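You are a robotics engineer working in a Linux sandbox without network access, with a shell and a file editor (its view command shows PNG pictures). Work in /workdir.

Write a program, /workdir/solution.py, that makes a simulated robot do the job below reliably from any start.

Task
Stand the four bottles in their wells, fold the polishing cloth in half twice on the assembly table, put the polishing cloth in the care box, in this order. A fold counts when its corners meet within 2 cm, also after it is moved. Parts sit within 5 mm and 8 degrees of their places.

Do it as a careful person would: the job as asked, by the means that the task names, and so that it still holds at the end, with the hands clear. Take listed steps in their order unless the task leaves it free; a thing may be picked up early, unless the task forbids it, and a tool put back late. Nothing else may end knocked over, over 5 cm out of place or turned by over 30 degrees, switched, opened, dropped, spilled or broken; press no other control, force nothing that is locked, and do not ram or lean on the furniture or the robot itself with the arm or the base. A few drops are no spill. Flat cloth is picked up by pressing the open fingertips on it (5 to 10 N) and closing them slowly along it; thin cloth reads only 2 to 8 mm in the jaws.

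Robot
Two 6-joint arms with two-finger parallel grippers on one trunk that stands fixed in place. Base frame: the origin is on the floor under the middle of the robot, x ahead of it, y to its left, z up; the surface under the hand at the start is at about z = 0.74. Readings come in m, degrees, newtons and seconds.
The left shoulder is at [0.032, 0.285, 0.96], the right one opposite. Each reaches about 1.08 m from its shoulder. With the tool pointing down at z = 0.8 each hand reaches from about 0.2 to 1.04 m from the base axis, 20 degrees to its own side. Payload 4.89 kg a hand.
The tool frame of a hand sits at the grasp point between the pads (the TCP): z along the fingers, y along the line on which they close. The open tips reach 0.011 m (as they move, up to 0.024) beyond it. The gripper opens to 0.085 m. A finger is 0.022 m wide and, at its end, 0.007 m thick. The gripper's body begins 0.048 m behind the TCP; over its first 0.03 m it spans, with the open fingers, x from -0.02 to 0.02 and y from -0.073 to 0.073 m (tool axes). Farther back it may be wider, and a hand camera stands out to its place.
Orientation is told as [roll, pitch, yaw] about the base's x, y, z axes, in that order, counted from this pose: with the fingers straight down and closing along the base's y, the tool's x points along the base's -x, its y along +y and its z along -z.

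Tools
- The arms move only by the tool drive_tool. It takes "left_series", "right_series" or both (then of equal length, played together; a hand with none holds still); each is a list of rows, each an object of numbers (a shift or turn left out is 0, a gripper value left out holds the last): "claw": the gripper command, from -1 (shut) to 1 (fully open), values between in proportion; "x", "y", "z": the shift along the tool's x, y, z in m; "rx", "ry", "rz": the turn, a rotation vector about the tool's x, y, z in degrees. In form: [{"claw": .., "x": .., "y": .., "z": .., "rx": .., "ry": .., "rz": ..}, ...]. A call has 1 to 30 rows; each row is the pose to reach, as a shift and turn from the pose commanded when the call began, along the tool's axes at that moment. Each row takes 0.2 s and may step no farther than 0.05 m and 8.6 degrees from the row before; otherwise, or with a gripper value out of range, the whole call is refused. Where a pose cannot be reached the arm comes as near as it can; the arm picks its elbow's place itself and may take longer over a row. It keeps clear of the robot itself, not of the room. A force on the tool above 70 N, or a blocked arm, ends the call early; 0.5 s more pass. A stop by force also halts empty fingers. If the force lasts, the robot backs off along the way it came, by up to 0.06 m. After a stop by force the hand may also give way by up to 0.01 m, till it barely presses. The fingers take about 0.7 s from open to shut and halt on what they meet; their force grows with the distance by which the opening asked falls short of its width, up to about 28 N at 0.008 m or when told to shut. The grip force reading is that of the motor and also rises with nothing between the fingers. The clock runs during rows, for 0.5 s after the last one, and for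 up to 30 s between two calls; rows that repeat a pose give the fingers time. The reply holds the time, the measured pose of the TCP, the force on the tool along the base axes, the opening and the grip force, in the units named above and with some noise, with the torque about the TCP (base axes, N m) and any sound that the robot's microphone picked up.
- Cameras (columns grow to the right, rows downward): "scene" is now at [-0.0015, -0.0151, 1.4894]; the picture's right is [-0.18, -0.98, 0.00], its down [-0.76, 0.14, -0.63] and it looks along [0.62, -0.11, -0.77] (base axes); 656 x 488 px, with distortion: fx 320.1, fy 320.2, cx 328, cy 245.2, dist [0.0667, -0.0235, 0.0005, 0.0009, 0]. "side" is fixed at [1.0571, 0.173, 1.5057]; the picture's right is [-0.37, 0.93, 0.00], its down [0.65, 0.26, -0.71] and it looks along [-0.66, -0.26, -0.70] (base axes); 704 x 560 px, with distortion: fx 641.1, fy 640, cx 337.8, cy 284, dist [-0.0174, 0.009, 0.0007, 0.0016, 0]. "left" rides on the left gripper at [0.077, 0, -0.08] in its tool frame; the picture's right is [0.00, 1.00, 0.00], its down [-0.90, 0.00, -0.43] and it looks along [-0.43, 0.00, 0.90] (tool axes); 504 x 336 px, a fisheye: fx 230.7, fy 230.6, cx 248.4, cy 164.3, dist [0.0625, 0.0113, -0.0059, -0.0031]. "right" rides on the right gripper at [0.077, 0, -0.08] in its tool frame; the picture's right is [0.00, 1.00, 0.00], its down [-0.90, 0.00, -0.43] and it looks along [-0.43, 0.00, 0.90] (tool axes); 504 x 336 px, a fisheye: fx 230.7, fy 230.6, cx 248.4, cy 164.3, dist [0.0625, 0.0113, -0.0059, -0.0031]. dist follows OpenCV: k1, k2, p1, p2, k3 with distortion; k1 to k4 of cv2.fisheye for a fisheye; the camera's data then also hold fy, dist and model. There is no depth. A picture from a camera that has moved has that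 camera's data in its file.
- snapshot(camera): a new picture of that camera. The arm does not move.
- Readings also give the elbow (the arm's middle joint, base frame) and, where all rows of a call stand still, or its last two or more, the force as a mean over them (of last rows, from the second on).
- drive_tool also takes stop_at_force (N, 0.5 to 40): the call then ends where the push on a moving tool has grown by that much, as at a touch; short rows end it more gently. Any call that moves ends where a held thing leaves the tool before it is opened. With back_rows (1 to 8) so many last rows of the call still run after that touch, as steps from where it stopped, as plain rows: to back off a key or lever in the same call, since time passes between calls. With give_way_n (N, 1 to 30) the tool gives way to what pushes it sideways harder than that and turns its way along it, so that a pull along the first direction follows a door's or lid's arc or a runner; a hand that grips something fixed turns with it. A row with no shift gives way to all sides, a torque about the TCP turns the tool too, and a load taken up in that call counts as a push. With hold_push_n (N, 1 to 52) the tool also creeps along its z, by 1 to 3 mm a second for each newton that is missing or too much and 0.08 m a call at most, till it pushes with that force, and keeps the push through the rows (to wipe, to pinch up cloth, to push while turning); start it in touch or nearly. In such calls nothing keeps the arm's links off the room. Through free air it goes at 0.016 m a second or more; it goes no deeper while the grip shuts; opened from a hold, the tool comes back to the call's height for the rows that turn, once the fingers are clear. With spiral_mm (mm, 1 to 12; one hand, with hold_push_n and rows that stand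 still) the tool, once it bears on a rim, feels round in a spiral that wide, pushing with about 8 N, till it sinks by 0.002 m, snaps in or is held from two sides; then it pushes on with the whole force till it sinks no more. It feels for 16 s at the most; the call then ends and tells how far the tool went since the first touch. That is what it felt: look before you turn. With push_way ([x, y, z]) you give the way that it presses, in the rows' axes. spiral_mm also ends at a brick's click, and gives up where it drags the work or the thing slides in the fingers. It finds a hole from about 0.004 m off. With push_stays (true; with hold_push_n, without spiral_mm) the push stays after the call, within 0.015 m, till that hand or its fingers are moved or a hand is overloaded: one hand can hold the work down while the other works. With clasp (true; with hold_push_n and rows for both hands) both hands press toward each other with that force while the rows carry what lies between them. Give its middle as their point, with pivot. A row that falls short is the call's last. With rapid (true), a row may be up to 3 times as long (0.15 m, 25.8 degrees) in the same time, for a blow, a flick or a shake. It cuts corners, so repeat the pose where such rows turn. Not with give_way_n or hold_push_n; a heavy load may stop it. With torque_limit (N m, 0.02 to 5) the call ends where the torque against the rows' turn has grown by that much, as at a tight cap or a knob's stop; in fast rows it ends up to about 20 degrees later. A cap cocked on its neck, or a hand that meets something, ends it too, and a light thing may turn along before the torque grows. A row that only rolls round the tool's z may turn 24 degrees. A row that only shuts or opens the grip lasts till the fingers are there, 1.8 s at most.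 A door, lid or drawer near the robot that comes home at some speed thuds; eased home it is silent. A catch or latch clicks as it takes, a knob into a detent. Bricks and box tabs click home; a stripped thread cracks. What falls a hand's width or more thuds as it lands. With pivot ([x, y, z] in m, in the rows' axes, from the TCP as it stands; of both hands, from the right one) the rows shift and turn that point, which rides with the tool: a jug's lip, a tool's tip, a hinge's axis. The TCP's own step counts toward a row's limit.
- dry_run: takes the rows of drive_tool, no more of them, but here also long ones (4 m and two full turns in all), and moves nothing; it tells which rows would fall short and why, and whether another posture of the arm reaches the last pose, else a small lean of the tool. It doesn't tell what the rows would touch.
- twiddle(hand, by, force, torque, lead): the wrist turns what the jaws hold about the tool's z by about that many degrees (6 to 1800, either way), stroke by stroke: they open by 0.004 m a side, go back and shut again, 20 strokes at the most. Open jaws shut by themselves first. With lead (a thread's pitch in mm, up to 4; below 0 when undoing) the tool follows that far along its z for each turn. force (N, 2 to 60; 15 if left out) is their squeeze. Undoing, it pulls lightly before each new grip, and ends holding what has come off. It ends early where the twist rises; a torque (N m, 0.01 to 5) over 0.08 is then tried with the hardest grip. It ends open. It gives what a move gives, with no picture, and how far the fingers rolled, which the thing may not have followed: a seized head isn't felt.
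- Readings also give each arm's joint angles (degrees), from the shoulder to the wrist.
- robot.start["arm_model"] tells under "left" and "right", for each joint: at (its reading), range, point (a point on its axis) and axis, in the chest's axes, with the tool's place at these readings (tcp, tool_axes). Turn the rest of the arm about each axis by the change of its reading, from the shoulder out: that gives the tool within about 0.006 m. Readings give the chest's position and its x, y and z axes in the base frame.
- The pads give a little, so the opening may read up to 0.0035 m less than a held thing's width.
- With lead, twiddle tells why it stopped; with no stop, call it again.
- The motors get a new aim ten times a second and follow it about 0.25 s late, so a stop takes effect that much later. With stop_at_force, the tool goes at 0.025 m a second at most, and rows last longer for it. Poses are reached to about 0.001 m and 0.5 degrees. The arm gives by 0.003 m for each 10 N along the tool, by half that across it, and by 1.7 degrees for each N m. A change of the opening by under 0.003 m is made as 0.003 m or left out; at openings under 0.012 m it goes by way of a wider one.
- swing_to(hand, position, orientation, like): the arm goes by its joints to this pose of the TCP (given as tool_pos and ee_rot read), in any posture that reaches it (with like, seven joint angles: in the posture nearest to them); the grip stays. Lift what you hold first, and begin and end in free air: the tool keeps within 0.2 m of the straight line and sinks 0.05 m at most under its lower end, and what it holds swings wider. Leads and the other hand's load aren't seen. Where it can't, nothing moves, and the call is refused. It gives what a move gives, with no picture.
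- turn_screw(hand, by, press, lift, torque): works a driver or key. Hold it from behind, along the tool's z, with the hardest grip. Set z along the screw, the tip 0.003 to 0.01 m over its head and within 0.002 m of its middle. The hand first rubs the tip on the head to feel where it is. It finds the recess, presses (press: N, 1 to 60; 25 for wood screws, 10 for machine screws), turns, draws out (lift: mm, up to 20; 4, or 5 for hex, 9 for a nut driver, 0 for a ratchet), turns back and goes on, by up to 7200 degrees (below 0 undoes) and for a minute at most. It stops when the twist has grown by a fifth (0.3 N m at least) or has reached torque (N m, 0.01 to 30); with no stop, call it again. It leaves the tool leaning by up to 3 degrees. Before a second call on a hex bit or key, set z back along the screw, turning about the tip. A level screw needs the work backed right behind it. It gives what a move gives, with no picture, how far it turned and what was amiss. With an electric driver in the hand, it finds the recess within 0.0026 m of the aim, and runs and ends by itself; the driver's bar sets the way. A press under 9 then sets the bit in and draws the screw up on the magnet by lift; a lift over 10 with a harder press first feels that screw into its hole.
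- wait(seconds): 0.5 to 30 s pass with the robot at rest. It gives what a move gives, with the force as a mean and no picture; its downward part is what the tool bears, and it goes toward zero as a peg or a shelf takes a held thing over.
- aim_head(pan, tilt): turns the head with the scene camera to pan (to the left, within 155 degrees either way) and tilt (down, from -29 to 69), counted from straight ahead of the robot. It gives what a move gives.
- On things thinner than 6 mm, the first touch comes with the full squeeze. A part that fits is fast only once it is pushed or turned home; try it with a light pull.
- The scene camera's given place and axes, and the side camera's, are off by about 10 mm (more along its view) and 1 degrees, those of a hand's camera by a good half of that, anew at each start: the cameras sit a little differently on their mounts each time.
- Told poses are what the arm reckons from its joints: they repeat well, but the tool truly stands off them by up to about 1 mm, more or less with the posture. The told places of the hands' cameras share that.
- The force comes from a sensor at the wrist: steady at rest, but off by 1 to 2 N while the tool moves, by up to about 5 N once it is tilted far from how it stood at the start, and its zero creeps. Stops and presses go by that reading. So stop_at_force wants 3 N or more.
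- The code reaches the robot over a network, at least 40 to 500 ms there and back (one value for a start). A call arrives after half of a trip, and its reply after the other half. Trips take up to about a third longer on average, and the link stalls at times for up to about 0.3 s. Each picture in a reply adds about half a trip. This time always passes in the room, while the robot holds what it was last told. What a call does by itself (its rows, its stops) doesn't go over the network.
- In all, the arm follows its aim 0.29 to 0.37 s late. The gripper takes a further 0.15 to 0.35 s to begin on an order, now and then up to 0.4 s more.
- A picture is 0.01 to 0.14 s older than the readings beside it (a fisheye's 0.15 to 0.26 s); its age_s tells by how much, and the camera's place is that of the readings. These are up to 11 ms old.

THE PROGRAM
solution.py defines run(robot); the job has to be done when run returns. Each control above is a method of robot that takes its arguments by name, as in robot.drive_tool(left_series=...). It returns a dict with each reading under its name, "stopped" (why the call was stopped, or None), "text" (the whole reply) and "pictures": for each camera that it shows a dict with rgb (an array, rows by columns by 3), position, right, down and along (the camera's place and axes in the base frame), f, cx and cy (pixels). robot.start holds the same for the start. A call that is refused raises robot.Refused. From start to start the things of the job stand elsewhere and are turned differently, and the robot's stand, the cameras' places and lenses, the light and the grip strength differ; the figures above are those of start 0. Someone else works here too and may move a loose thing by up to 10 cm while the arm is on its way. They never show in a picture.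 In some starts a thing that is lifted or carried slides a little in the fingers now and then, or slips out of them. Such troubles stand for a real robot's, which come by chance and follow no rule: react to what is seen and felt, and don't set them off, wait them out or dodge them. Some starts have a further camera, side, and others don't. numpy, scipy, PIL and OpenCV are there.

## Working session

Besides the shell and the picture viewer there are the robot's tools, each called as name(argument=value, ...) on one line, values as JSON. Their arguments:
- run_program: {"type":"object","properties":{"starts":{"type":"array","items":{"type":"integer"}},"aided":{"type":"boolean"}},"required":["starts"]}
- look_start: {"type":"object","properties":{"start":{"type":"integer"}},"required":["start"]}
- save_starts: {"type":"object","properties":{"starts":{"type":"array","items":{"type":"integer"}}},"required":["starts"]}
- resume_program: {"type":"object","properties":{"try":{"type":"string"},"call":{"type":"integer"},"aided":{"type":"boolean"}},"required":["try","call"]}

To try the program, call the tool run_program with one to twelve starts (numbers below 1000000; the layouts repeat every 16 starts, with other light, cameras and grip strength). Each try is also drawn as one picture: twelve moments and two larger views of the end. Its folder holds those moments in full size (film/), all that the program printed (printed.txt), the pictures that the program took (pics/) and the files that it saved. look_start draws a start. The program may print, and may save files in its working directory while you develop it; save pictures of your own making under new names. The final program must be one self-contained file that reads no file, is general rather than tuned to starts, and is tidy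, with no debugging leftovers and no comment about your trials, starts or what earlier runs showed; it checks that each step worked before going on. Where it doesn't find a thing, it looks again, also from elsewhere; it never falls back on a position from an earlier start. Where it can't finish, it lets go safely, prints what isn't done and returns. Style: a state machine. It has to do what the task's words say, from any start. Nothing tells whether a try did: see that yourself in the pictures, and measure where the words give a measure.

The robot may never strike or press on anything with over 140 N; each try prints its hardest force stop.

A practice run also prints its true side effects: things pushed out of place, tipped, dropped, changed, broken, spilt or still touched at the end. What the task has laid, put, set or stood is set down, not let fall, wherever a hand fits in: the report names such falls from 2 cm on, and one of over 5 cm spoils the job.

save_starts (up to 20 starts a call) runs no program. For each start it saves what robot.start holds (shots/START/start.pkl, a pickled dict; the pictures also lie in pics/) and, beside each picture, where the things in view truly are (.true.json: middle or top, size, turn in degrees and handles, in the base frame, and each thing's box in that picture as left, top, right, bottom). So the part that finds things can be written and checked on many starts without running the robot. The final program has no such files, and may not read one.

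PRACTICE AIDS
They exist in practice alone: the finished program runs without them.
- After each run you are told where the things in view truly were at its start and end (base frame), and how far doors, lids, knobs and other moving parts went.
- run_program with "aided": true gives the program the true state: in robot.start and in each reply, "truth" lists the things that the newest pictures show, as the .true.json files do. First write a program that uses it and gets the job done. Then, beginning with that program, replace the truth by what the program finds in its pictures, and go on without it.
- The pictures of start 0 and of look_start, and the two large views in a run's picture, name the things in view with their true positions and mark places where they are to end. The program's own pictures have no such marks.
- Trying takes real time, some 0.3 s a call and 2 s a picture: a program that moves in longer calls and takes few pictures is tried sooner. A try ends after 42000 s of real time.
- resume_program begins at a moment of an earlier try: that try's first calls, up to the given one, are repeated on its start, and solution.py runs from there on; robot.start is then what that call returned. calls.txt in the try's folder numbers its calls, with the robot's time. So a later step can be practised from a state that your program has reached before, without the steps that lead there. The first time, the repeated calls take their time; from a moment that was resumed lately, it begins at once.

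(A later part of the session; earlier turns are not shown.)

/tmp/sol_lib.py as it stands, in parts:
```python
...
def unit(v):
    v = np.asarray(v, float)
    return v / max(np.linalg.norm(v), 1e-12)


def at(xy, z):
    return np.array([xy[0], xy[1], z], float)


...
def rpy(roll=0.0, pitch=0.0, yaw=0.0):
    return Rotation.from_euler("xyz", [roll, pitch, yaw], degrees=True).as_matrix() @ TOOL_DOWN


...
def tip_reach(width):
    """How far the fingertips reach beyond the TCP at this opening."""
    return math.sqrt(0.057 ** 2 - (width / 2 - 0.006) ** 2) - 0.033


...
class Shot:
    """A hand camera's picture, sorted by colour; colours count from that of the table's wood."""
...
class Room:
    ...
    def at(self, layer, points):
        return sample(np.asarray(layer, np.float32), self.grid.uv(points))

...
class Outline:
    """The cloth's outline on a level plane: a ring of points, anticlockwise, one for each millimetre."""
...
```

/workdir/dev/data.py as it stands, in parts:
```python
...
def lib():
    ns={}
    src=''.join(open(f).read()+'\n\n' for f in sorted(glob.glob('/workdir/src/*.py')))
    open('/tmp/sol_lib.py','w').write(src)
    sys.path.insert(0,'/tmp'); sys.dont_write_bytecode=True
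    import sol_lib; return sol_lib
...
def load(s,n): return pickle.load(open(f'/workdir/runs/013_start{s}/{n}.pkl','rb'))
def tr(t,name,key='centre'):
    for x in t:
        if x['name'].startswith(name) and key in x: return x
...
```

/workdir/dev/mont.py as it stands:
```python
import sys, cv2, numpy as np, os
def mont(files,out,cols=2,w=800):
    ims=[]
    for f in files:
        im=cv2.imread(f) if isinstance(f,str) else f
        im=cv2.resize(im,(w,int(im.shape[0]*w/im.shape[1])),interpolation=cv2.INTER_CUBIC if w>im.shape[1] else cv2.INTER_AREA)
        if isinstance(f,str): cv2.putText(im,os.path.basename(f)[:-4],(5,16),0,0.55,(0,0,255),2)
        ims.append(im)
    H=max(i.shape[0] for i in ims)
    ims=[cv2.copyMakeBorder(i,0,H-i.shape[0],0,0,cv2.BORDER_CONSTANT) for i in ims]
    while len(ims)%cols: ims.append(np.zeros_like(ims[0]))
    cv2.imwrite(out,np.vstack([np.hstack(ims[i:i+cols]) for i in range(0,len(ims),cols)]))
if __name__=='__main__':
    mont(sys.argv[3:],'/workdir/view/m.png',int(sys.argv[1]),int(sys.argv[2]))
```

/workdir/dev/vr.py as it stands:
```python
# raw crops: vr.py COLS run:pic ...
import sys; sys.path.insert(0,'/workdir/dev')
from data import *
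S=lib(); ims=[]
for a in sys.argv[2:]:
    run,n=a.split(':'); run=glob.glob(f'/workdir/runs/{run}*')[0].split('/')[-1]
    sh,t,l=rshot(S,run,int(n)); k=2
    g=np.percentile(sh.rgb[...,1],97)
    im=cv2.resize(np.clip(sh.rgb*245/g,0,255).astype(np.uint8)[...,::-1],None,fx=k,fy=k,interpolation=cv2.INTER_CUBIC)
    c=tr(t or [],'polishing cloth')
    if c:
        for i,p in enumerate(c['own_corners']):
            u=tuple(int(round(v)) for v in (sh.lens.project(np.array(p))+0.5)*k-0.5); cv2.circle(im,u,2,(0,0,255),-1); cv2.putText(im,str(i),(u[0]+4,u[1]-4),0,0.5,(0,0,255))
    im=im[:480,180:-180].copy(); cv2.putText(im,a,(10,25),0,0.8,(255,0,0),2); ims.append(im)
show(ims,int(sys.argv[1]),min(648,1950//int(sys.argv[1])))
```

```bash
cd /workdir; for r in runs/02[0-9]* runs/03* runs/04* runs/05[0-3]*; do n=$(grep -c "" $r/printed.txt); q=$(grep -m1 QUEUE $r/printed.txt | cut -c1-20); echo "## $r $n $q"; grep -E "pinch|==" $r/printed.txt | cut -c1-210 | head -6; done | head -150
```

```text
## runs/020_start0 12 QUEUE e3b.q 11:07:07
  pinch  l(750 253 26)w4.4 r(750 -21 27)w4.0 (456 -52 3) (458 269 3) (748 264 11) (748 -42 5) open 0.96 top 0.754
  == fold c3-c0 [12.  6. 12.] c2-c1 [-4. -7.  4.] max 13
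## runs/021_start0 12 QUEUE e3c.q 11:11:25
  pinch  l(754 253 29)w4.4 r(754 -21 29)w4.4 (462 -68 3) (444 252 3) (751 272 6) (752 -40 1) open 0.98 top 0.756
  == fold c3-c0 [45. -5.  9.] c2-c1 [  4. -14.  37.] max 45
## runs/022_start0 12 QUEUE e4a.q 11:19:08
  pinch  l(524 246 27)w12.3 (448 -43 3) (466 277 3) (466 256 44) (453 -42 14) open 0.49 top 0.784
  == fold c1-c0 [ 2.  3. 24.] c2-c0 [  7. -10.  10.] c3-c0 [4. 1. 6.] max 14
## runs/023_start0 12 QUEUE e4b.q 11:24:03
  pinch  l(505 245 27)w12.3 (445 -41 3) (465 270 3) (456 252 37) (450 -40 14) open 0.49 top 0.777
  == fold c1-c0 [-2.  6. 26.] c2-c0 [-1. -7. 11.] c3-c0 [3. 0. 6.] max 13
## runs/024_start0 17 QUEUE e5a.q 11:32:24
## runs/025_start0 17 QUEUE e5b.q 11:34:40
## runs/026_start0 12 QUEUE e5a.q 11:37:33
  == before c1-c0 [-2.  6. 26.] c2-c0 [-1. -7. 11.] c3-c0 [3. 0. 6.] max 13
  pinch  r(465 19 31)w15.2 (445 -28 3) (457 -33 50) (434 -35 13) (441 -21 8) open 0.25 top 0.790
  == stow c1-c0 [-39.   4.  13.] c2-c0 [-33.  -7.   4.] c3-c0 [-29.   1.   0.] max 39
## runs/027_start0 12 QUEUE e5b.q 11:44:43
  == before c1-c0 [-2.  6. 26.] c2-c0 [-1. -7. 11.] c3-c0 [3. 0. 6.] max 13
  pinch  r(462 -0 31)w14.4 (455 -35 4) (459 -31 47) (446 -39 31) (452 -31 16) open 0.25 top 0.787
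  == stow c1-c0 [  8. -15.  17.] c2-c0 [ 12. -23.  -3.] c3-c0 [16. -7. -2.] max 26
## runs/028_start0 13 QUEUE e6a.q 11:53:21
  == before c1-c0 [-2.  6. 26.] c2-c0 [-1. -7. 11.] c3-c0 [3. 0. 6.] max 13
  pinch  r(524 94 30)w18.4 (451 -29 3) (449 -21 30) (450 -35 14) (454 -28 9) open 0.25 top 0.781
  == stow c1-c0 [-13.  -2.  25.] c2-c0 [ -3. -16.   9.] c3-c0 [ 8. -7.  4.] max 22
## runs/029_start0 13 QUEUE e6b.q 12:01:16
  == before c1-c0 [-2.  6. 26.] c2-c0 [-1. -7. 11.] c3-c0 [3. 0. 6.] max 13
  pinch  r(523 95 30)w18.8 (449 -27 3) (447 -20 30) (448 -34 14) (452 -27 9) open 0.25 top 0.781
  == stow c1-c0 [-8.  0. 22.] c2-c0 [  2. -16.   9.] c3-c0 [ 14. -11.   4.] max 25
## runs/030_start0 20 QUEUE e7a.q 12:09:26
  == before c1-c0 [-2.  6. 26.] c2-c0 [-1. -7. 11.] c3-c0 [3. 0. 6.] max 13
    assert self.pinch_edge({RIGHT: (corner, side)}, out)
  File "solution.py", line 1855, in pinch_edge
## runs/031_start0 14 QUEUE e7b.q 12:14:20
  == before c1-c0 [-2.  6. 26.] c2-c0 [-1. -7. 11.] c3-c0 [3. 0. 6.] max 13
  pinch  r(493 98 31)w12.3 (440 -20 3) (438 -9 29) (439 -25 14) (443 -19 9) open 0.25 top 0.781
  == in old axes c1-c0 [ -3. -24.  24.] c2-c0 [ -0. -35.   0.] c3-c0 [  7. -20.   0.]
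  == stow c1-c0 [ -2. -24.  24.] c2-c0 [  2. -35.   0.] c3-c0 [  8. -20.   0.] max 35
## runs/032_start0 15 QUEUE e8a.q 12:23:21
  == before c1-c0 [-2.  6. 26.] c2-c0 [-1. -7. 11.] c3-c0 [3. 0. 6.] max 13
  pinch  r(592 90 31)w14.4 (460 -27 3) (457 -19 29) (459 -33 14) (463 -26 9) open 0.25 top 0.784
  == in old axes c1-c0 [10.  0. 23.] c2-c0 [ 20. -25.   6.] c3-c0 [ 13. -17.   3.]
  == stow c1-c0 [-1. 10. 23.] c2-c0 [24. 21.  6.] c3-c0 [16. 14.  3.] max 32
## runs/033_start0 14 QUEUE e8b.q 12:35:35
  == before c1-c0 [-2.  6. 26.] c2-c0 [-1. -7. 11.] c3-c0 [3. 0. 6.] max 13
  pinch  r(506 93 30)w18.8 (443 -21 3) (442 -13 29) (442 -28 14) (447 -21 9) open 0.24 top 0.783
  == in old axes c1-c0 [ -7. -47.  11.] c2-c0 [ -2. -58.   0.] c3-c0 [  4. -20.   0.]
  == stow c1-c0 [ -4. -47.  11.] c2-c0 [  1. -58.   0.] c3-c0 [  5. -20.   0.] max 58
## runs/034_start0 33 QUEUE e9a.q 12:52:01
  pinch  l(750 230 26)w3.2 r(750 2 26)w4.4 (457 -55 3) (456 266 3) (752 273 21) (763 -30 15) open 0.95 top 0.765
  == fold c3-c0 [ 1. 15. 12.] c2-c1 [10. 13.  4.] max 16
  pinch  r(516 -30 27)w7.6 (474 -61 19) (457 249 3) (466 261 8) (463 -44 34) open 0.50 top 0.777
  == fold c0-c1 [10. 20. 23.] c3-c1 [12. 25. 10.] c2-c1 [ 9. 13.  5.] max 28
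  == before c0-c1 [10. 20. 23.] c3-c1 [12. 25. 10.] c2-c1 [ 9. 13.  5.] max 28
  pinch  r(540 121 31)w11.6 (466 248 30) (455 232 3) (464 245 8) (466 257 13) open 0.24 top 0.787
## runs/035_start0 12 QUEUE e10a.q 13:19:4
  == before c0-c1 [ 2.  8. 21.] c3-c1 [11. 19. 12.] c2-c1 [8. 7. 6.] max 22
  == pressed c0-c1 [ 5.  8. 24.] c3-c1 [12. 18. 16.] c2-c1 [8. 7. 7.] max 22
  == slid c0-c1 [ 4.  8. 23.] c3-c1 [12. 19. 16.] c2-c1 [8. 7. 7.] max 22
  == slid c0-c1 [ 1. 14. 26.] c3-c1 [10. 18. 18.] c2-c1 [ 1. 14.  7.] max 21
  == up c0-c1 [ 1. 14. 26.] c3-c1 [10. 18. 17.] c2-c1 [ 2. 14.  5.] max 21
  == end c0-c1 [ 1. 14. 26.] c3-c1 [10. 18. 17.] c2-c1 [ 2. 14.  5.] max 21
## runs/036_start0 16 QUEUE e10b.q 13:25:1
  == before c0-c1 [ 2.  8. 21.] c3-c1 [11. 19. 12.] c2-c1 [8. 7. 6.] max 22
  == slid c0-c1 [ 4.  8. 23.] c3-c1 [12. 18. 16.] c2-c1 [8. 7. 7.] max 22
  == slid c0-c1 [ 1.  8. 23.] c3-c1 [ 1. 18. 17.] c2-c1 [1. 7. 7.] max 18
  == slid c0-c1 [-1. 10. 23.] c3-c1 [ 5. 19. 17.] c2-c1 [3. 8. 7.] max 20
  == slid c0-c1 [ 0.  8. 27.] c3-c1 [ 9. 10. 20.] c2-c1 [5. 7. 6.] max 13
  == slid c0-c1 [ 1.  1. 36.] c3-c1 [11.  4. 28.] c2-c1 [4. 4. 7.] max 12
## runs/037_start0 16 QUEUE f1a.q 13:49:53
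    pinch call 13 pic 6 l(751 230 26)F(-0.8 1.1 8.5)w2.9 r(750 2 26)F(-2.3 1.1 6.8)w4.4 CLOTH (457 -55 3) (455 265 3) (758 273 15) (761 -32 14) open 0.96 top 0.766
  ==  c2-c1 [5. 1. 6.] c3-c0 [ 5.  7. 11.] max 9 CLOTH (455 -56 3) (445 259 3) (450 260 9) (460 -49 14) open 0.52 top 0.758
## runs/038_start0 16 QUEUE f1b.q 13:55:30
    pinch call 13 pic 6 l(749 229 26)F(-2.2 0.3 9.1)w3.2 r(750 2 26)F(-1.8 1.3 6.9)w4.4 CLOTH (458 -56 3) (454 264 3) (751 275 19) (763 -29 18) open 0.95 top 0.766
  ==  c2-c1 [4. 5. 6.] c3-c0 [ 3. 11.  8.] max 11 CLOTH (456 -58 3) (446 259 3) (450 264 9) (459 -47 11) open 0.52 top 0.762
## runs/039_start0 39 QUEUE f2a.q 14:07:29
    pinch call 13 pic 6 l(750 229 26)F(-2.0 -0.1 8.6)w3.2 r(750 2 26)F(-2.1 1.6 7.3)w4.4 CLOTH (457 -56 3) (454 265 3) (753 274 18) (756 -34 12) open 0.95 top 0.765
  ==  c2-c1 [6. 9. 5.] c3-c0 [ 3. 12. 13.] max 12 CLOTH (453 -55 3) (450 257 3) (456 266 8) (456 -43 16) open 0.52 top 0.760
    pinch call 29 pic 11 r(513 -31 27)F(-0.5 3.7 10.8)w15.2 CLOTH (469 -59 25) (448 246 3) (454 254 8) (464 -42 38) open 0.50 top 0.778
  ==  c0-c1 [ 9.  8. 19.] c3-c1 [10. 16. 11.] c2-c1 [7. 9. 5.] max 19 CLOTH (458 253 22) (449 245 3) (456 254 8) (459 261 14) open 0.27 top 0.784
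    pinch call 46 pic 16 r(535 113 32)F(1.1 -1.1 15.6)w13.1 CLOTH (459 240 23) (450 233 3) (457 241 8) (459 248 15) open 0.25 top 0.783
  ==  c0-c1 [ -5. -12.  18.] c3-c1 [ 6.  1. 12.] c2-c1 [5. 0. 6.] max 17 CLOTH (444 -271 37) (449 -259 19) (454 -259 25) (455 -258 31) open 0.27 top 0.795
## runs/040_start0 39 QUEUE f2b.q 14:25:46
    pinch call 13 pic 6 l(749 230 26)F(-1.8 0.1 8.5)w4.4 r(749 2 26)F(-2.2 0.3 7.3)w4.4 CLOTH (454 -51 3) (462 269 3) (754 254 25) (762 -34 10) open 0.96 top 0.765
  ==  c2-c1 [-1. -1.  6.] c3-c0 [ 1. 10. 10.] max 10 CLOTH (453 -52 3) (461 270 3) (460 269 9) (454 -42 13) open 0.52 top 0.759
    pinch call 29 pic 11 r(514 -29 28)F(-0.7 0.8 11.5)w8.7 CLOTH (470 -58 21) (457 250 3) (456 250 9) (466 -41 41) open 0.50 top 0.781
  ==  c0-c1 [-6. -4. 23.] c3-c1 [ 3. 12. 14.] c2-c1 [-1.  0.  6.] max 18 CLOTH (450 246 26) (456 250 3) (455 250 9) (459 262 17) open 0.28 top 0.778
    pinch call 46 pic 16 r(531 114 31)F(0.4 3.7 11.8)w13.7 CLOTH (454 233 28) (460 237 3) (459 238 9) (463 249 17) open 0.24 top 0.785
  ==  c0-c1 [-11. -10.  19.] c3-c1 [ 4.  7. 15.] c2-c1 [-1. -1.  6.] max 23 CLOTH (442 -275 38) (453 -265 19) (452 -266 25) (457 -258 34) open 0.27 top 0.794
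## runs/041_start0 9 QUEUE g1a.q 15:08:46
  == before c0-c1 [-11. -10.  19.] c3-c1 [ 4.  7. 15.] c2-c1 [-1. -1.  6.] max 23 CLOTH (442 -275 38) (453 -265 19) (452 -266 25) (457 -258 34) open 0.27 top 0.794
[-0.2  0.2  1.1]  == pressed c0-c1 [-11. -10.  16.] c3-c1 [ 3.  6. 15.] c2-c1 [-1. -1.  6.] max 21 CLOTH (442 -275 35) (453 -265 19) (452 -266 25) (456 -259 34) open 0.27 top 0.794
[ 0.  -0.8  0.9]  == slid None 0.02 c0-c1 [-12.  -9.  16.] c3-c1 [ 5.  6. 14.] c2-c1 [-1. -2.  6.] max 23 CLOTH (444 -241 35) (456 -232 19) (455 -234 25) (461 -226 33) open 0.27 top 0.791
[ 0.1 -1.3  1.1]  == slid None 0.01 c3-c1 [ 5.  0. 18.] c0-c1 [-12.  -7.  16.] c2-c1 [-2. -1.  5.] max 18 CLOTH (445 -232 35) (457 -225 19) (455 -226 24) (462 -225 37) open 0.27 top 0.791
[-0.3 -1.   1.2]  == slid None 0.002 c3-c1 [ 7.  0. 23.] c0-c1 [-12.  -1.  16.] c2-c1 [-1.  0.  5.] max 19 CLOTH (445 -226 35) (457 -225 19) (456 -225 24) (464 -225 42) open 0.26 top 0.789
[ 0.4 -1.5  0.5]  == slid None -0.004 c3-c1 [ 7.  0. 24.] c0-c1 [-12.  -1.  18.] c2-c1 [-1. -1.  6.] max 19 CLOTH (445 -225 36) (457 -224 18) (456 -225 24) (464 -224 42) open 0.25 top 0.790
## runs/042_start0 9 QUEUE g1b.q 15:11:49
  == before c0-c1 [-11. -10.  19.] c3-c1 [ 4.  7. 15.] c2-c1 [-1. -1.  6.] max 23 CLOTH (442 -275 38) (453 -265 19) (452 -266 25) (457 -258 34) open 0.27 top 0.794
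[-0.6  0.   3.1]  == pressed c3-c1 [ 3.  6. 16.] c0-c1 [-11. -11.  16.] c2-c1 [-1. -2.  6.] max 22 CLOTH (442 -276 35) (453 -265 19) (452 -267 25) (456 -259 35) open 0.27 top 0.793
[ 0.3 -2.1  2.9]  == slid None 0.02 c0-c1 [-11. -11.  17.] c3-c1 [ 4.  5. 15.] c2-c1 [-1. -2.  6.] max 22 CLOTH (443 -244 36) (454 -233 19) (453 -235 25) (458 -228 34) open 0.26 top 0.793
[ 0.  -2.3  3.1]  == slid None 0.01 c3-c1 [ 4.  0. 17.] c0-c1 [-11. -10.  16.] c2-c1 [-1. -2.  6.] max 18 CLOTH (443 -235 35) (454 -225 19) (453 -227 25) (458 -225 36) open 0.26 top 0.792
[-0.1 -3.2  2.9]  == slid None 0.002 c3-c1 [ 6. -1. 24.] c0-c1 [-10.  -3.  18.] c2-c1 [-1. -1.  6.] max 16 CLOTH (444 -227 36) (454 -224 18) (453 -225 24) (460 -225 42) open 0.26 top 0.791
[ 0.5 -3.1  2.8]  == slid None -0.004 c3-c1 [ 5.  0. 24.] c0-c1 [-11.  -1.  19.] c2-c1 [-2.  0.  6.] max 16 CLOTH (444 -223 37) (455 -222 18) (453 -222 24) (460 -222 42) open 0.25 top 0.790
## runs/043_start0 12 QUEUE g2a.q 15:25:27
  == before c0-c1 [ 9.  8. 19.] c3-c1 [10. 16. 11.] c2-c1 [7. 9. 5.] max 19 CLOTH (458 253 22) (449 245 3) (456 254 8) (459 261 14) open 0.27 top 0.784
  == nudge 0.006 c0-c1 [ 9.  7. 19.] c3-c1 [10. 11. 11.] c2-c1 [7. 8. 5.] max 15 CLOTH (458 252 22) (449 245 3) (456 253 8) (459 256 14) open 0.27 top 0.784
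  == nudge 0.012 c0-c1 [ 9.  7. 19.] c3-c1 [11.  7. 11.] c2-c1 [7. 6. 5.] max 13 CLOTH (457 250 22) (448 243 3) (455 249 8) (459 250 14) open 0.27 top 0.784
  == nudge 0.018 c0-c1 [ 9.  5. 19.] c3-c1 [11.  4. 11.] c2-c1 [7. 3. 5.] max 12 CLOTH (457 244 22) (448 239 3) (455 242 8) (459 243 14) open 0.26 top 0.784
  == nudge 0.024 c0-c1 [ 9.  5. 18.] c3-c1 [12.  4. 11.] c2-c1 [8. 4. 5.] max 13 CLOTH (456 238 21) (447 233 3) (455 237 8) (459 237 14) open 0.27 top 0.785
  == up c0-c1 [ 8.  7. 19.] c3-c1 [12. 13. 12.] c2-c1 [7. 7. 5.] max 18 CLOTH (454 241 22) (446 234 3) (453 241 8) (458 247 15) open 0.27 top 0.784
## runs/044_start0 12 QUEUE g2b.q 15:35:48
  == before c0-c1 [-6. -4. 23.] c3-c1 [ 3. 12. 14.] c2-c1 [-1.  0.  6.] max 18 CLOTH (450 246 26) (456 250 3) (455 250 9) (459 262 17) open 0.28 top 0.778
  == nudge 0.006 c0-c1 [-6. -4. 22.] c3-c1 [ 3.  7. 13.] c2-c1 [-1.  0.  6.] max 14 CLOTH (450 246 25) (456 250 3) (455 250 9) (459 257 16) open 0.27 top 0.778
  == nudge 0.012 c0-c1 [-6. -4. 22.] c3-c1 [ 4.  4. 13.] c2-c1 [-1.  0.  5.] max 13 CLOTH (450 244 25) (456 248 3) (455 248 8) (460 252 16) open 0.27 top 0.778
  == nudge 0.018 c0-c1 [-7. -4. 23.] c3-c1 [ 4.  2. 14.] c2-c1 [-1. -1.  5.] max 13 CLOTH (449 240 26) (456 244 3) (455 243 8) (460 246 17) open 0.27 top 0.778
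  == nudge 0.024 c0-c1 [-8. -4. 22.] c3-c1 [ 4.  2. 13.] c2-c1 [-1. -1.  5.] max 13 CLOTH (447 234 25) (455 238 3) (454 237 8) (459 240 16) open 0.27 top 0.778
  == up c0-c1 [-8. -5. 22.] c3-c1 [ 4.  7. 16.] c2-c1 [-2.  1.  5.] max 17 CLOTH (447 236 25) (455 241 3) (453 242 8) (459 248 19) open 0.28 top 0.778
## runs/045_start0 14 QUEUE h1a.q 15:49:36
    pinch call 13 pic 5 r(535 112 32)F(-0.1 -1.4 16.3)w13.7 CLOTH (459 239 23) (450 233 3) (456 241 8) (459 248 15) open 0.25 top 0.784
  ==  c0-c1 [ -8. -24.  18.] c3-c1 [ 6. -2. 13.] c2-c1 [5. 1. 6.] max 28 CLOTH (435 -294 37) (443 -270 19) (448 -269 25) (449 -272 32) open 0.26 top 0.797
## runs/046_start0 14 QUEUE h1b.q 15:55:12
    pinch call 13 pic 5 r(530 114 32)F(-0.2 4.3 13.6)w12.7 CLOTH (451 230 27) (457 235 3) (455 235 9) (459 246 17) open 0.24 top 0.780
  ==  c0-c1 [-16. -30.  18.] c3-c1 [ 3.  2. 14.] c2-c1 [ 0. -6.  6.] max 37 CLOTH (431 -301 37) (447 -271 19) (447 -277 25) (450 -269 33) open 0.27 top 0.794
## runs/047_start0 14 QUEUE h1c.q 16:01:42
    pinch call 13 pic 5 r(549 114 31)F(-1.8 3.5 14.6)w12.7 CLOTH (460 240 24) (450 233 3) (457 241 8) (460 248 15) open 0.25 top 0.788
  ==  c0-c1 [-4. -8. 17.] c3-c1 [ 9. 11. 12.] c2-c1 [4. 4. 5.] max 23 CLOTH (444 -285 36) (448 -277 19) (452 -273 24) (457 -266 31) open 0.26 top 0.794
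## runs/048_start0 14 QUEUE h1d.q 16:07:46
    pinch call 13 pic 5 r(545 114 32)F(-2.1 2.6 14.8)w12.3 CLOTH (455 233 30) (458 238 3) (457 239 9) (461 249 18) open 0.24 top 0.784
  ==  c0-c1 [-12. -21.  18.] c3-c1 [ 2.  3. 15.] c2-c1 [-1. -1.  6.] max 28 CLOTH (440 -294 37) (452 -273 19) (451 -274 25) (454 -270 34) open 0.28 top 0.794
## runs/049_start0 14 QUEUE h2a.q 16:13:40
    pinch call 13 pic 5 r(535 112 32)F(1.6 -2.9 15.6)w14.8 CLOTH (460 240 23) (451 234 3) (458 242 8) (460 249 15) open 0.25 top 0.784
  ==  c0-c1 [-1.  6. 17.] c3-c1 [10. 18. 12.] c2-c1 [6. 6. 5.] max 21 CLOTH (448 -260 36) (449 -266 19) (455 -260 24) (459 -248 31) open 0.26 top 0.797
## runs/050_start0 14 QUEUE h2b.q 16:19:47
    pinch call 13 pic 5 r(530 114 31)F(0.5 3.5 13.3)w14.1 CLOTH (452 231 28) (457 235 3) (456 236 9) (460 247 17) open 0.24 top 0.785
  ==  c0-c1 [-10.  -4.  18.] c3-c1 [ 2. 11. 13.] c2-c1 [ 0. -2.  6.] max 19 CLOTH (433 -285 37) (443 -281 19) (443 -283 25) (445 -270 32) open 0.26 top 0.796
## runs/051_start33 119 
    pinch call 116 pic 37 l(475 -3 24)F(-2.7 0.9 8.5)w3.5 r(649 -95 24)F(-2.3 -0.9 9.1)w2.7 CLOTH (620 21 3) (581 -77 2) (466 15 6) (667 -100 11) open 0.19 top 0.822
    pinch call 130 pic 41 l(816 64 27)F(-2.8 -0.8 7.1)w2.7 r(822 -165 26)F(-1.6 -0.1 7.1)w4.3 CLOTH (529 -229 3) (518 90 3) (821 109 18) (834 -200 9) open 0.96 top 0.760
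  ==  c2-c1 [ 9. 13.  5.] c3-c0 [-5. 14. 11.] max 16 CLOTH (527 -229 3) (522 89 3) (531 102 8) (522 -215 14) open 0.53 top 0.761
    pinch call 147 pic 46 r(586 -204 28)F(0.5 -0.7 10.5)w7.4 CLOTH (546 -235 20) (519 71 3) (528 83 8) (532 -216 41) open 0.49 top 0.781
  ==  c0-c1 [13. 12. 22.] c3-c1 [13. 22. 11.] c2-c1 [ 8. 12.  5.] max 26 CLOTH (534 90 25) (521 78 3) (529 90 8) (534 100 14) open 0.28 top 0.785
    pinch call 164 pic 51 r(598 -55 31)F(1.0 2.3 13.2)w16.8 CLOTH (535 75 27) (522 65 3) (530 77 8) (535 86 14) open 0.26 top 0.785
## runs/052_start0 11 
  == before c0-c1 [-6. -4. 23.] c3-c1 [ 3. 12. 14.] c2-c1 [-1.  0.  6.] max 18 CLOTH (450 246 26) (456 250 3) (455 250 9) (459 262 17) open 0.28 top 0.778
  == after c0-c1 [-6. -4. 23.] c3-c1 [ 3. 12. 14.] c2-c1 [-1.  0.  6.] max 18 CLOTH (450 246 26) (456 250 3) (455 250 9) (459 262 17) open 0.28 top 0.778
## runs/053_start0 16 QUEUE i1.q 17:45:48
  == before c0-c1 [-6. -4. 23.] c3-c1 [ 3. 12. 14.] c2-c1 [-1.  0.  6.] max 18 CLOTH (450 246 26) (456 250 3) (455 250 9) (459 262 17) open 0.28 top 0.778
```

```bash
cd /workdir; python3 dev/vr.py 4 055:3 055:4 056:3 056:4 055:11 055:12 055:17 055:18
```

```text
(no output)
```

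View /workdir/view/m.png

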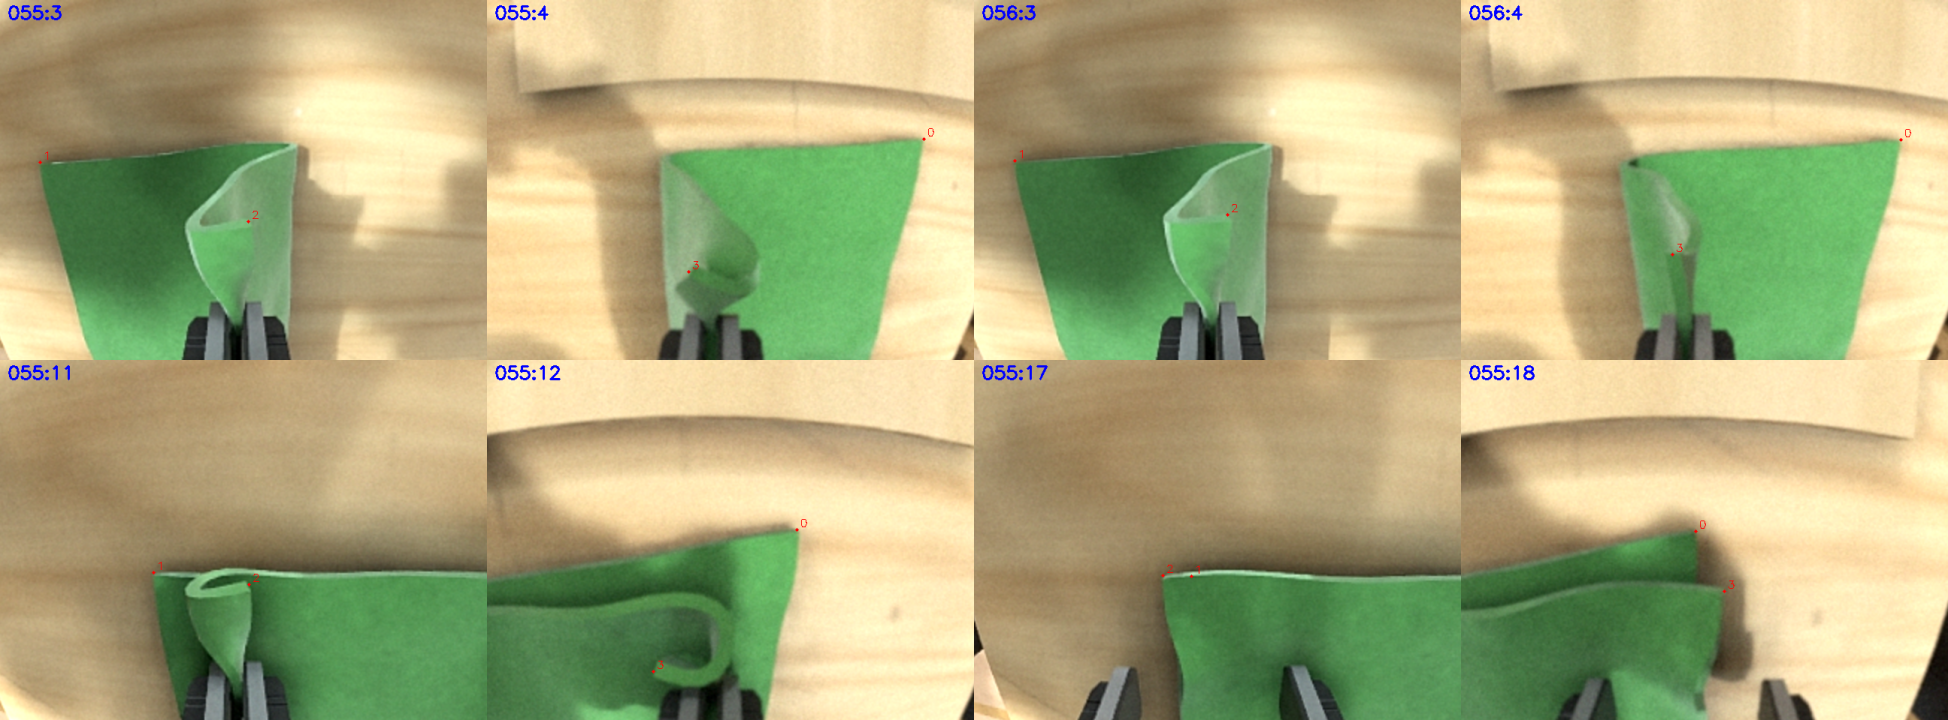

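```bash
cd /workdir; cat > /tmp/bend.py <<'E'
import sys; sys.path.insert(0,'/workdir/dev')
from data import *
S=lib(); ims=[]
cases=[('037_start0',None),('038_start0',None),('039_start0',None),('040_start0',None),('051_start33',None),('054_start34',None),('054_start37',None),('055_start37',None),('056_start37',None),('057_start37',None)]
for run,_ in cases:
    for f in sorted(glob.glob(f'/workdir/runs/{run}/p*.pkl')):
        p,t,l,F,T=pickle.load(open(f,'rb')); h=f.split('_')[-1][:-4]; n=int(f.split('/')[-1][1:4])
        pos=np.array(l[h+'_tool_pos']); w=l[h+'_gripper_width']; o='left' if h=='right' else 'right'
        if abs(pos[2]-0.881)<0.004 and 0.002<w<0.006 and l[o+'_gripper_width']<0.006:
            sh=S.Shot(p,F[h],T[h],w); c=tr(t,'polishing cloth'); C=np.array(c['own_corners'])
            low=C[C[:,2]<0.75]; side=np.array([0,1. if h=='left' else -1,0]); lo=low[np.argmax(low@side)]; lo2=low[np.argmin(low@side)]
            sd=S.unit((lo-lo2)*[1,1,0]); ah=np.cross(sd,S.UP); ah*=np.sign(ah[0])
            tip=pos+S.rpy(*l[h+'_ee_rot'])[:,2]*S.tip_reach(w)
            O=S.Outline([sh],0.76,S.at(pos,0),0.19)
            r=O.ring[O.seen]; a=(r-lo)@ah; s=(r-lo)@sd
            out=[]
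            for s0 in(-0.012,-0.025,-0.04,-0.06):
                m=(abs(s-s0)<0.004)&(a>0.12); out.append(a[m].max()*1000 if m.any() else np.nan)
            print(run,n,h[0],'w%.1f'%(w*1000),'tip-lower %.0f'%((tip-lo)@ah*1000),'z%.0f'%((tip[2]-.74)*1000),'bend',np.round(out))
E
python3 /tmp/bend.py; grep -h -B1 -A8 "first_fold" runs/03[789]*/printed.txt runs/040*/printed.txt runs/051*/printed.txt | grep -E "carry|==" | cut -c1-200
```

```text
037_start0 7 l w2.9 tip-lower 159 z117 bend [188. 188. 188. 187.]
037_start0 8 r w4.4 tip-lower 160 z118 bend [170. 171. 172. 174.]
038_start0 7 l w2.9 tip-lower 159 z116 bend [190. 189. 189. 189.]
038_start0 8 r w4.4 tip-lower 160 z118 bend [171. 173. 173. 175.]
039_start0 7 l w2.9 tip-lower 158 z117 bend [189. 188. 188. 187.]
039_start0 8 r w4.4 tip-lower 158 z118 bend [171. 172. 173. 175.]
040_start0 7 l w4.4 tip-lower 151 z116 bend [175. 176. 176. 176.]
040_start0 8 r w4.4 tip-lower 159 z117 bend [177. 178. 177. 178.]
051_start33 42 l w2.7 tip-lower 160 z117 bend [192. 191. 190. 188.]
051_start33 43 r w4.3 tip-lower 154 z117 bend [178. 178. 178. 178.]
054_start34 44 l w4.8 tip-lower 153 z118 bend [174. 174. 175. 173.]
054_start34 45 r w4.4 tip-lower 155 z117 bend [175. 179. 179. 178.]
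054_start37 40 l w4.8 tip-lower 154 z117 bend [176. 175. 179. 177.]
054_start37 41 r w4.5 tip-lower 157 z118 bend [174. 176. 176. 178.]
054_start37 122 l w4.5 tip-lower 152 z118 bend [177. 176. 173. 167.]
054_start37 123 r w4.5 tip-lower 151 z117 bend [173. 172. 171. 171.]
054_start37 153 l w4.0 tip-lower 157 z117 bend [185. 186. 183. 182.]
054_start37 154 r w3.2 tip-lower 157 z118 bend [171. 175. 188. 192.]
055_start37 3 l w4.0 tip-lower 154 z116 bend [177. 177. 177. 177.]
055_start37 4 r w4.5 tip-lower 155 z118 bend [176. 177. 177. 178.]
056_start37 3 l w4.0 tip-lower 153 z117 bend [177. 177. 177. 177.]
056_start37 4 r w2.9 tip-lower 157 z117 bend [185. 187. 186. 185.]
057_start37 3 l w4.0 tip-lower 153 z117 bend [177. 176. 176. 177.]
057_start37 4 r w2.9 tip-lower 157 z117 bend [186. 186. 185. 184.]
    carry call 14 pic 6 l(617 224 141)F(0.4 0.3 -1.0)w2.9 r(618 -1 142)F(0.1 0.5 0.1)w4.4 CLOTH (456 -55 3) (455 265 3) (625 267 130) (620 -37 128) open 0.59 top 0.876
    carry call 17 pic 8 l(504 225 56)F(1.6 -0.1 -0.1)w2.9 r(503 -4 57)F(0.2 1.2 0.1)w4.4 CLOTH (456 -55 3) (455 265 3) (498 270 47) (514 -38 44) open 0.52 top 0.795
    carry call 18 pic 8 l(495 224 31)F(1.4 -1.4 4.8)w2.9 r(495 -4 32)F(0.9 1.1 2.9)w4.4 CLOTH (456 -55 3) (448 258 3) (478 261 31) (506 -38 20) open 0.52 top 0.771
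  ==  c2-c1 [5. 1. 6.] c3-c0 [ 5.  7. 11.] max 9 CLOTH (455 -56 3) (445 259 3) (450 260 9) (460 -49 14) open 0.52 top 0.758
    carry call 14 pic 6 l(616 222 140)F(1.4 0.3 -1.0)w2.9 r(619 -1 141)F(0.3 0.6 -0.4)w4.4 CLOTH (457 -57 3) (454 264 3) (629 267 130) (621 -35 129) open 0.60 top 0.873
    carry call 17 pic 8 l(504 224 56)F(0.4 -1.8 0.1)w2.9 r(506 -5 58)F(-0.1 2.1 0.0)w4.4 CLOTH (457 -57 3) (454 264 3) (496 270 49) (503 -38 45) open 0.52 top 0.789
    carry call 18 pic 8 l(496 224 31)F(1.6 -2.1 5.7)w2.9 r(498 -5 32)F(0.7 2.2 3.2)w4.4 CLOTH (456 -56 3) (449 259 3) (484 267 30) (494 -38 19) open 0.51 top 0.770
  ==  c2-c1 [4. 5. 6.] c3-c0 [ 3. 11.  8.] max 11 CLOTH (456 -58 3) (446 259 3) (450 264 9) (459 -47 11) open 0.52 top 0.762
    carry call 14 pic 6 l(614 224 141)F(0.2 0.1 -1.0)w2.9 r(617 -0 141)F(-0.1 0.7 -0.1)w4.4 CLOTH (456 -56 3) (454 265 3) (626 268 131) (612 -37 129) open 0.59 top 0.875
    carry call 17 pic 8 l(501 226 57)F(0.1 -2.4 -0.4)w2.9 r(501 -4 57)F(-0.1 2.7 -0.1)w4.4 CLOTH (456 -56 3) (454 265 3) (494 271 49) (508 -39 41) open 0.52 top 0.793
    carry call 18 pic 8 l(491 226 31)F(1.8 -2.0 6.5)w2.9 r(493 -3 32)F(0.2 2.6 3.5)w4.4 CLOTH (456 -56 3) (451 256 3) (467 261 25) (500 -40 18) open 0.52 top 0.770
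  ==  c2-c1 [6. 9. 5.] c3-c0 [ 3. 12. 13.] max 12 CLOTH (453 -55 3) (450 257 3) (456 266 8) (456 -43 16) open 0.52 top 0.760
    carry call 14 pic 6 l(614 224 140)F(1.2 -0.1 -1.1)w4.4 r(617 -1 141)F(0.0 0.3 0.0)w4.4 CLOTH (454 -51 3) (462 269 3) (614 250 139) (631 -36 124) open 0.58 top 0.879
    carry call 17 pic 8 l(508 230 56)F(0.4 -0.2 -0.3)w4.4 r(499 0 57)F(-0.1 0.7 0.0)w4.4 CLOTH (454 -51 3) (462 269 3) (508 255 54) (512 -35 39) open 0.52 top 0.794
    carry call 18 pic 8 l(499 230 31)F(0.1 -0.5 3.9)w4.4 r(490 1 32)F(1.3 0.2 3.4)w4.4 CLOTH (454 -52 3) (461 269 3) (499 255 31) (503 -35 16) open 0.51 top 0.771
  ==  c2-c1 [-1. -1.  6.] c3-c0 [ 1. 10. 10.] max 10 CLOTH (453 -52 3) (461 270 3) (460 269 9) (454 -42 13) open 0.52 top 0.759
    carry call 131 pic 41 l(681 59 141)F(0.1 -0.5 -0.2)w2.7 r(684 -168 140)F(1.0 0.8 -0.7)w4.3 CLOTH (529 -229 3) (518 90 3) (692 103 130) (697 -202 122) open 0.59 top 0.873
    carry call 134 pic 43 l(563 54 57)F(-0.3 -0.8 0.1)w2.7 r(567 -173 57)F(0.3 0.8 -0.7)w4.3 CLOTH (529 -229 3) (518 90 3) (560 100 49) (579 -208 38) open 0.50 top 0.790
    carry call 135 pic 43 l(554 53 32)F(0.7 -1.5 3.7)w2.7 r(557 -174 31)F(1.9 0.1 2.5)w4.3 CLOTH (529 -230 3) (524 89 3) (541 95 26) (570 -209 16) open 0.50 top 0.767
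  ==  c2-c1 [ 9. 13.  5.] c3-c0 [-5. 14. 11.] max 16 CLOTH (527 -229 3) (522 89 3) (531 102 8) (522 -215 14) open 0.53 top 0.761
```

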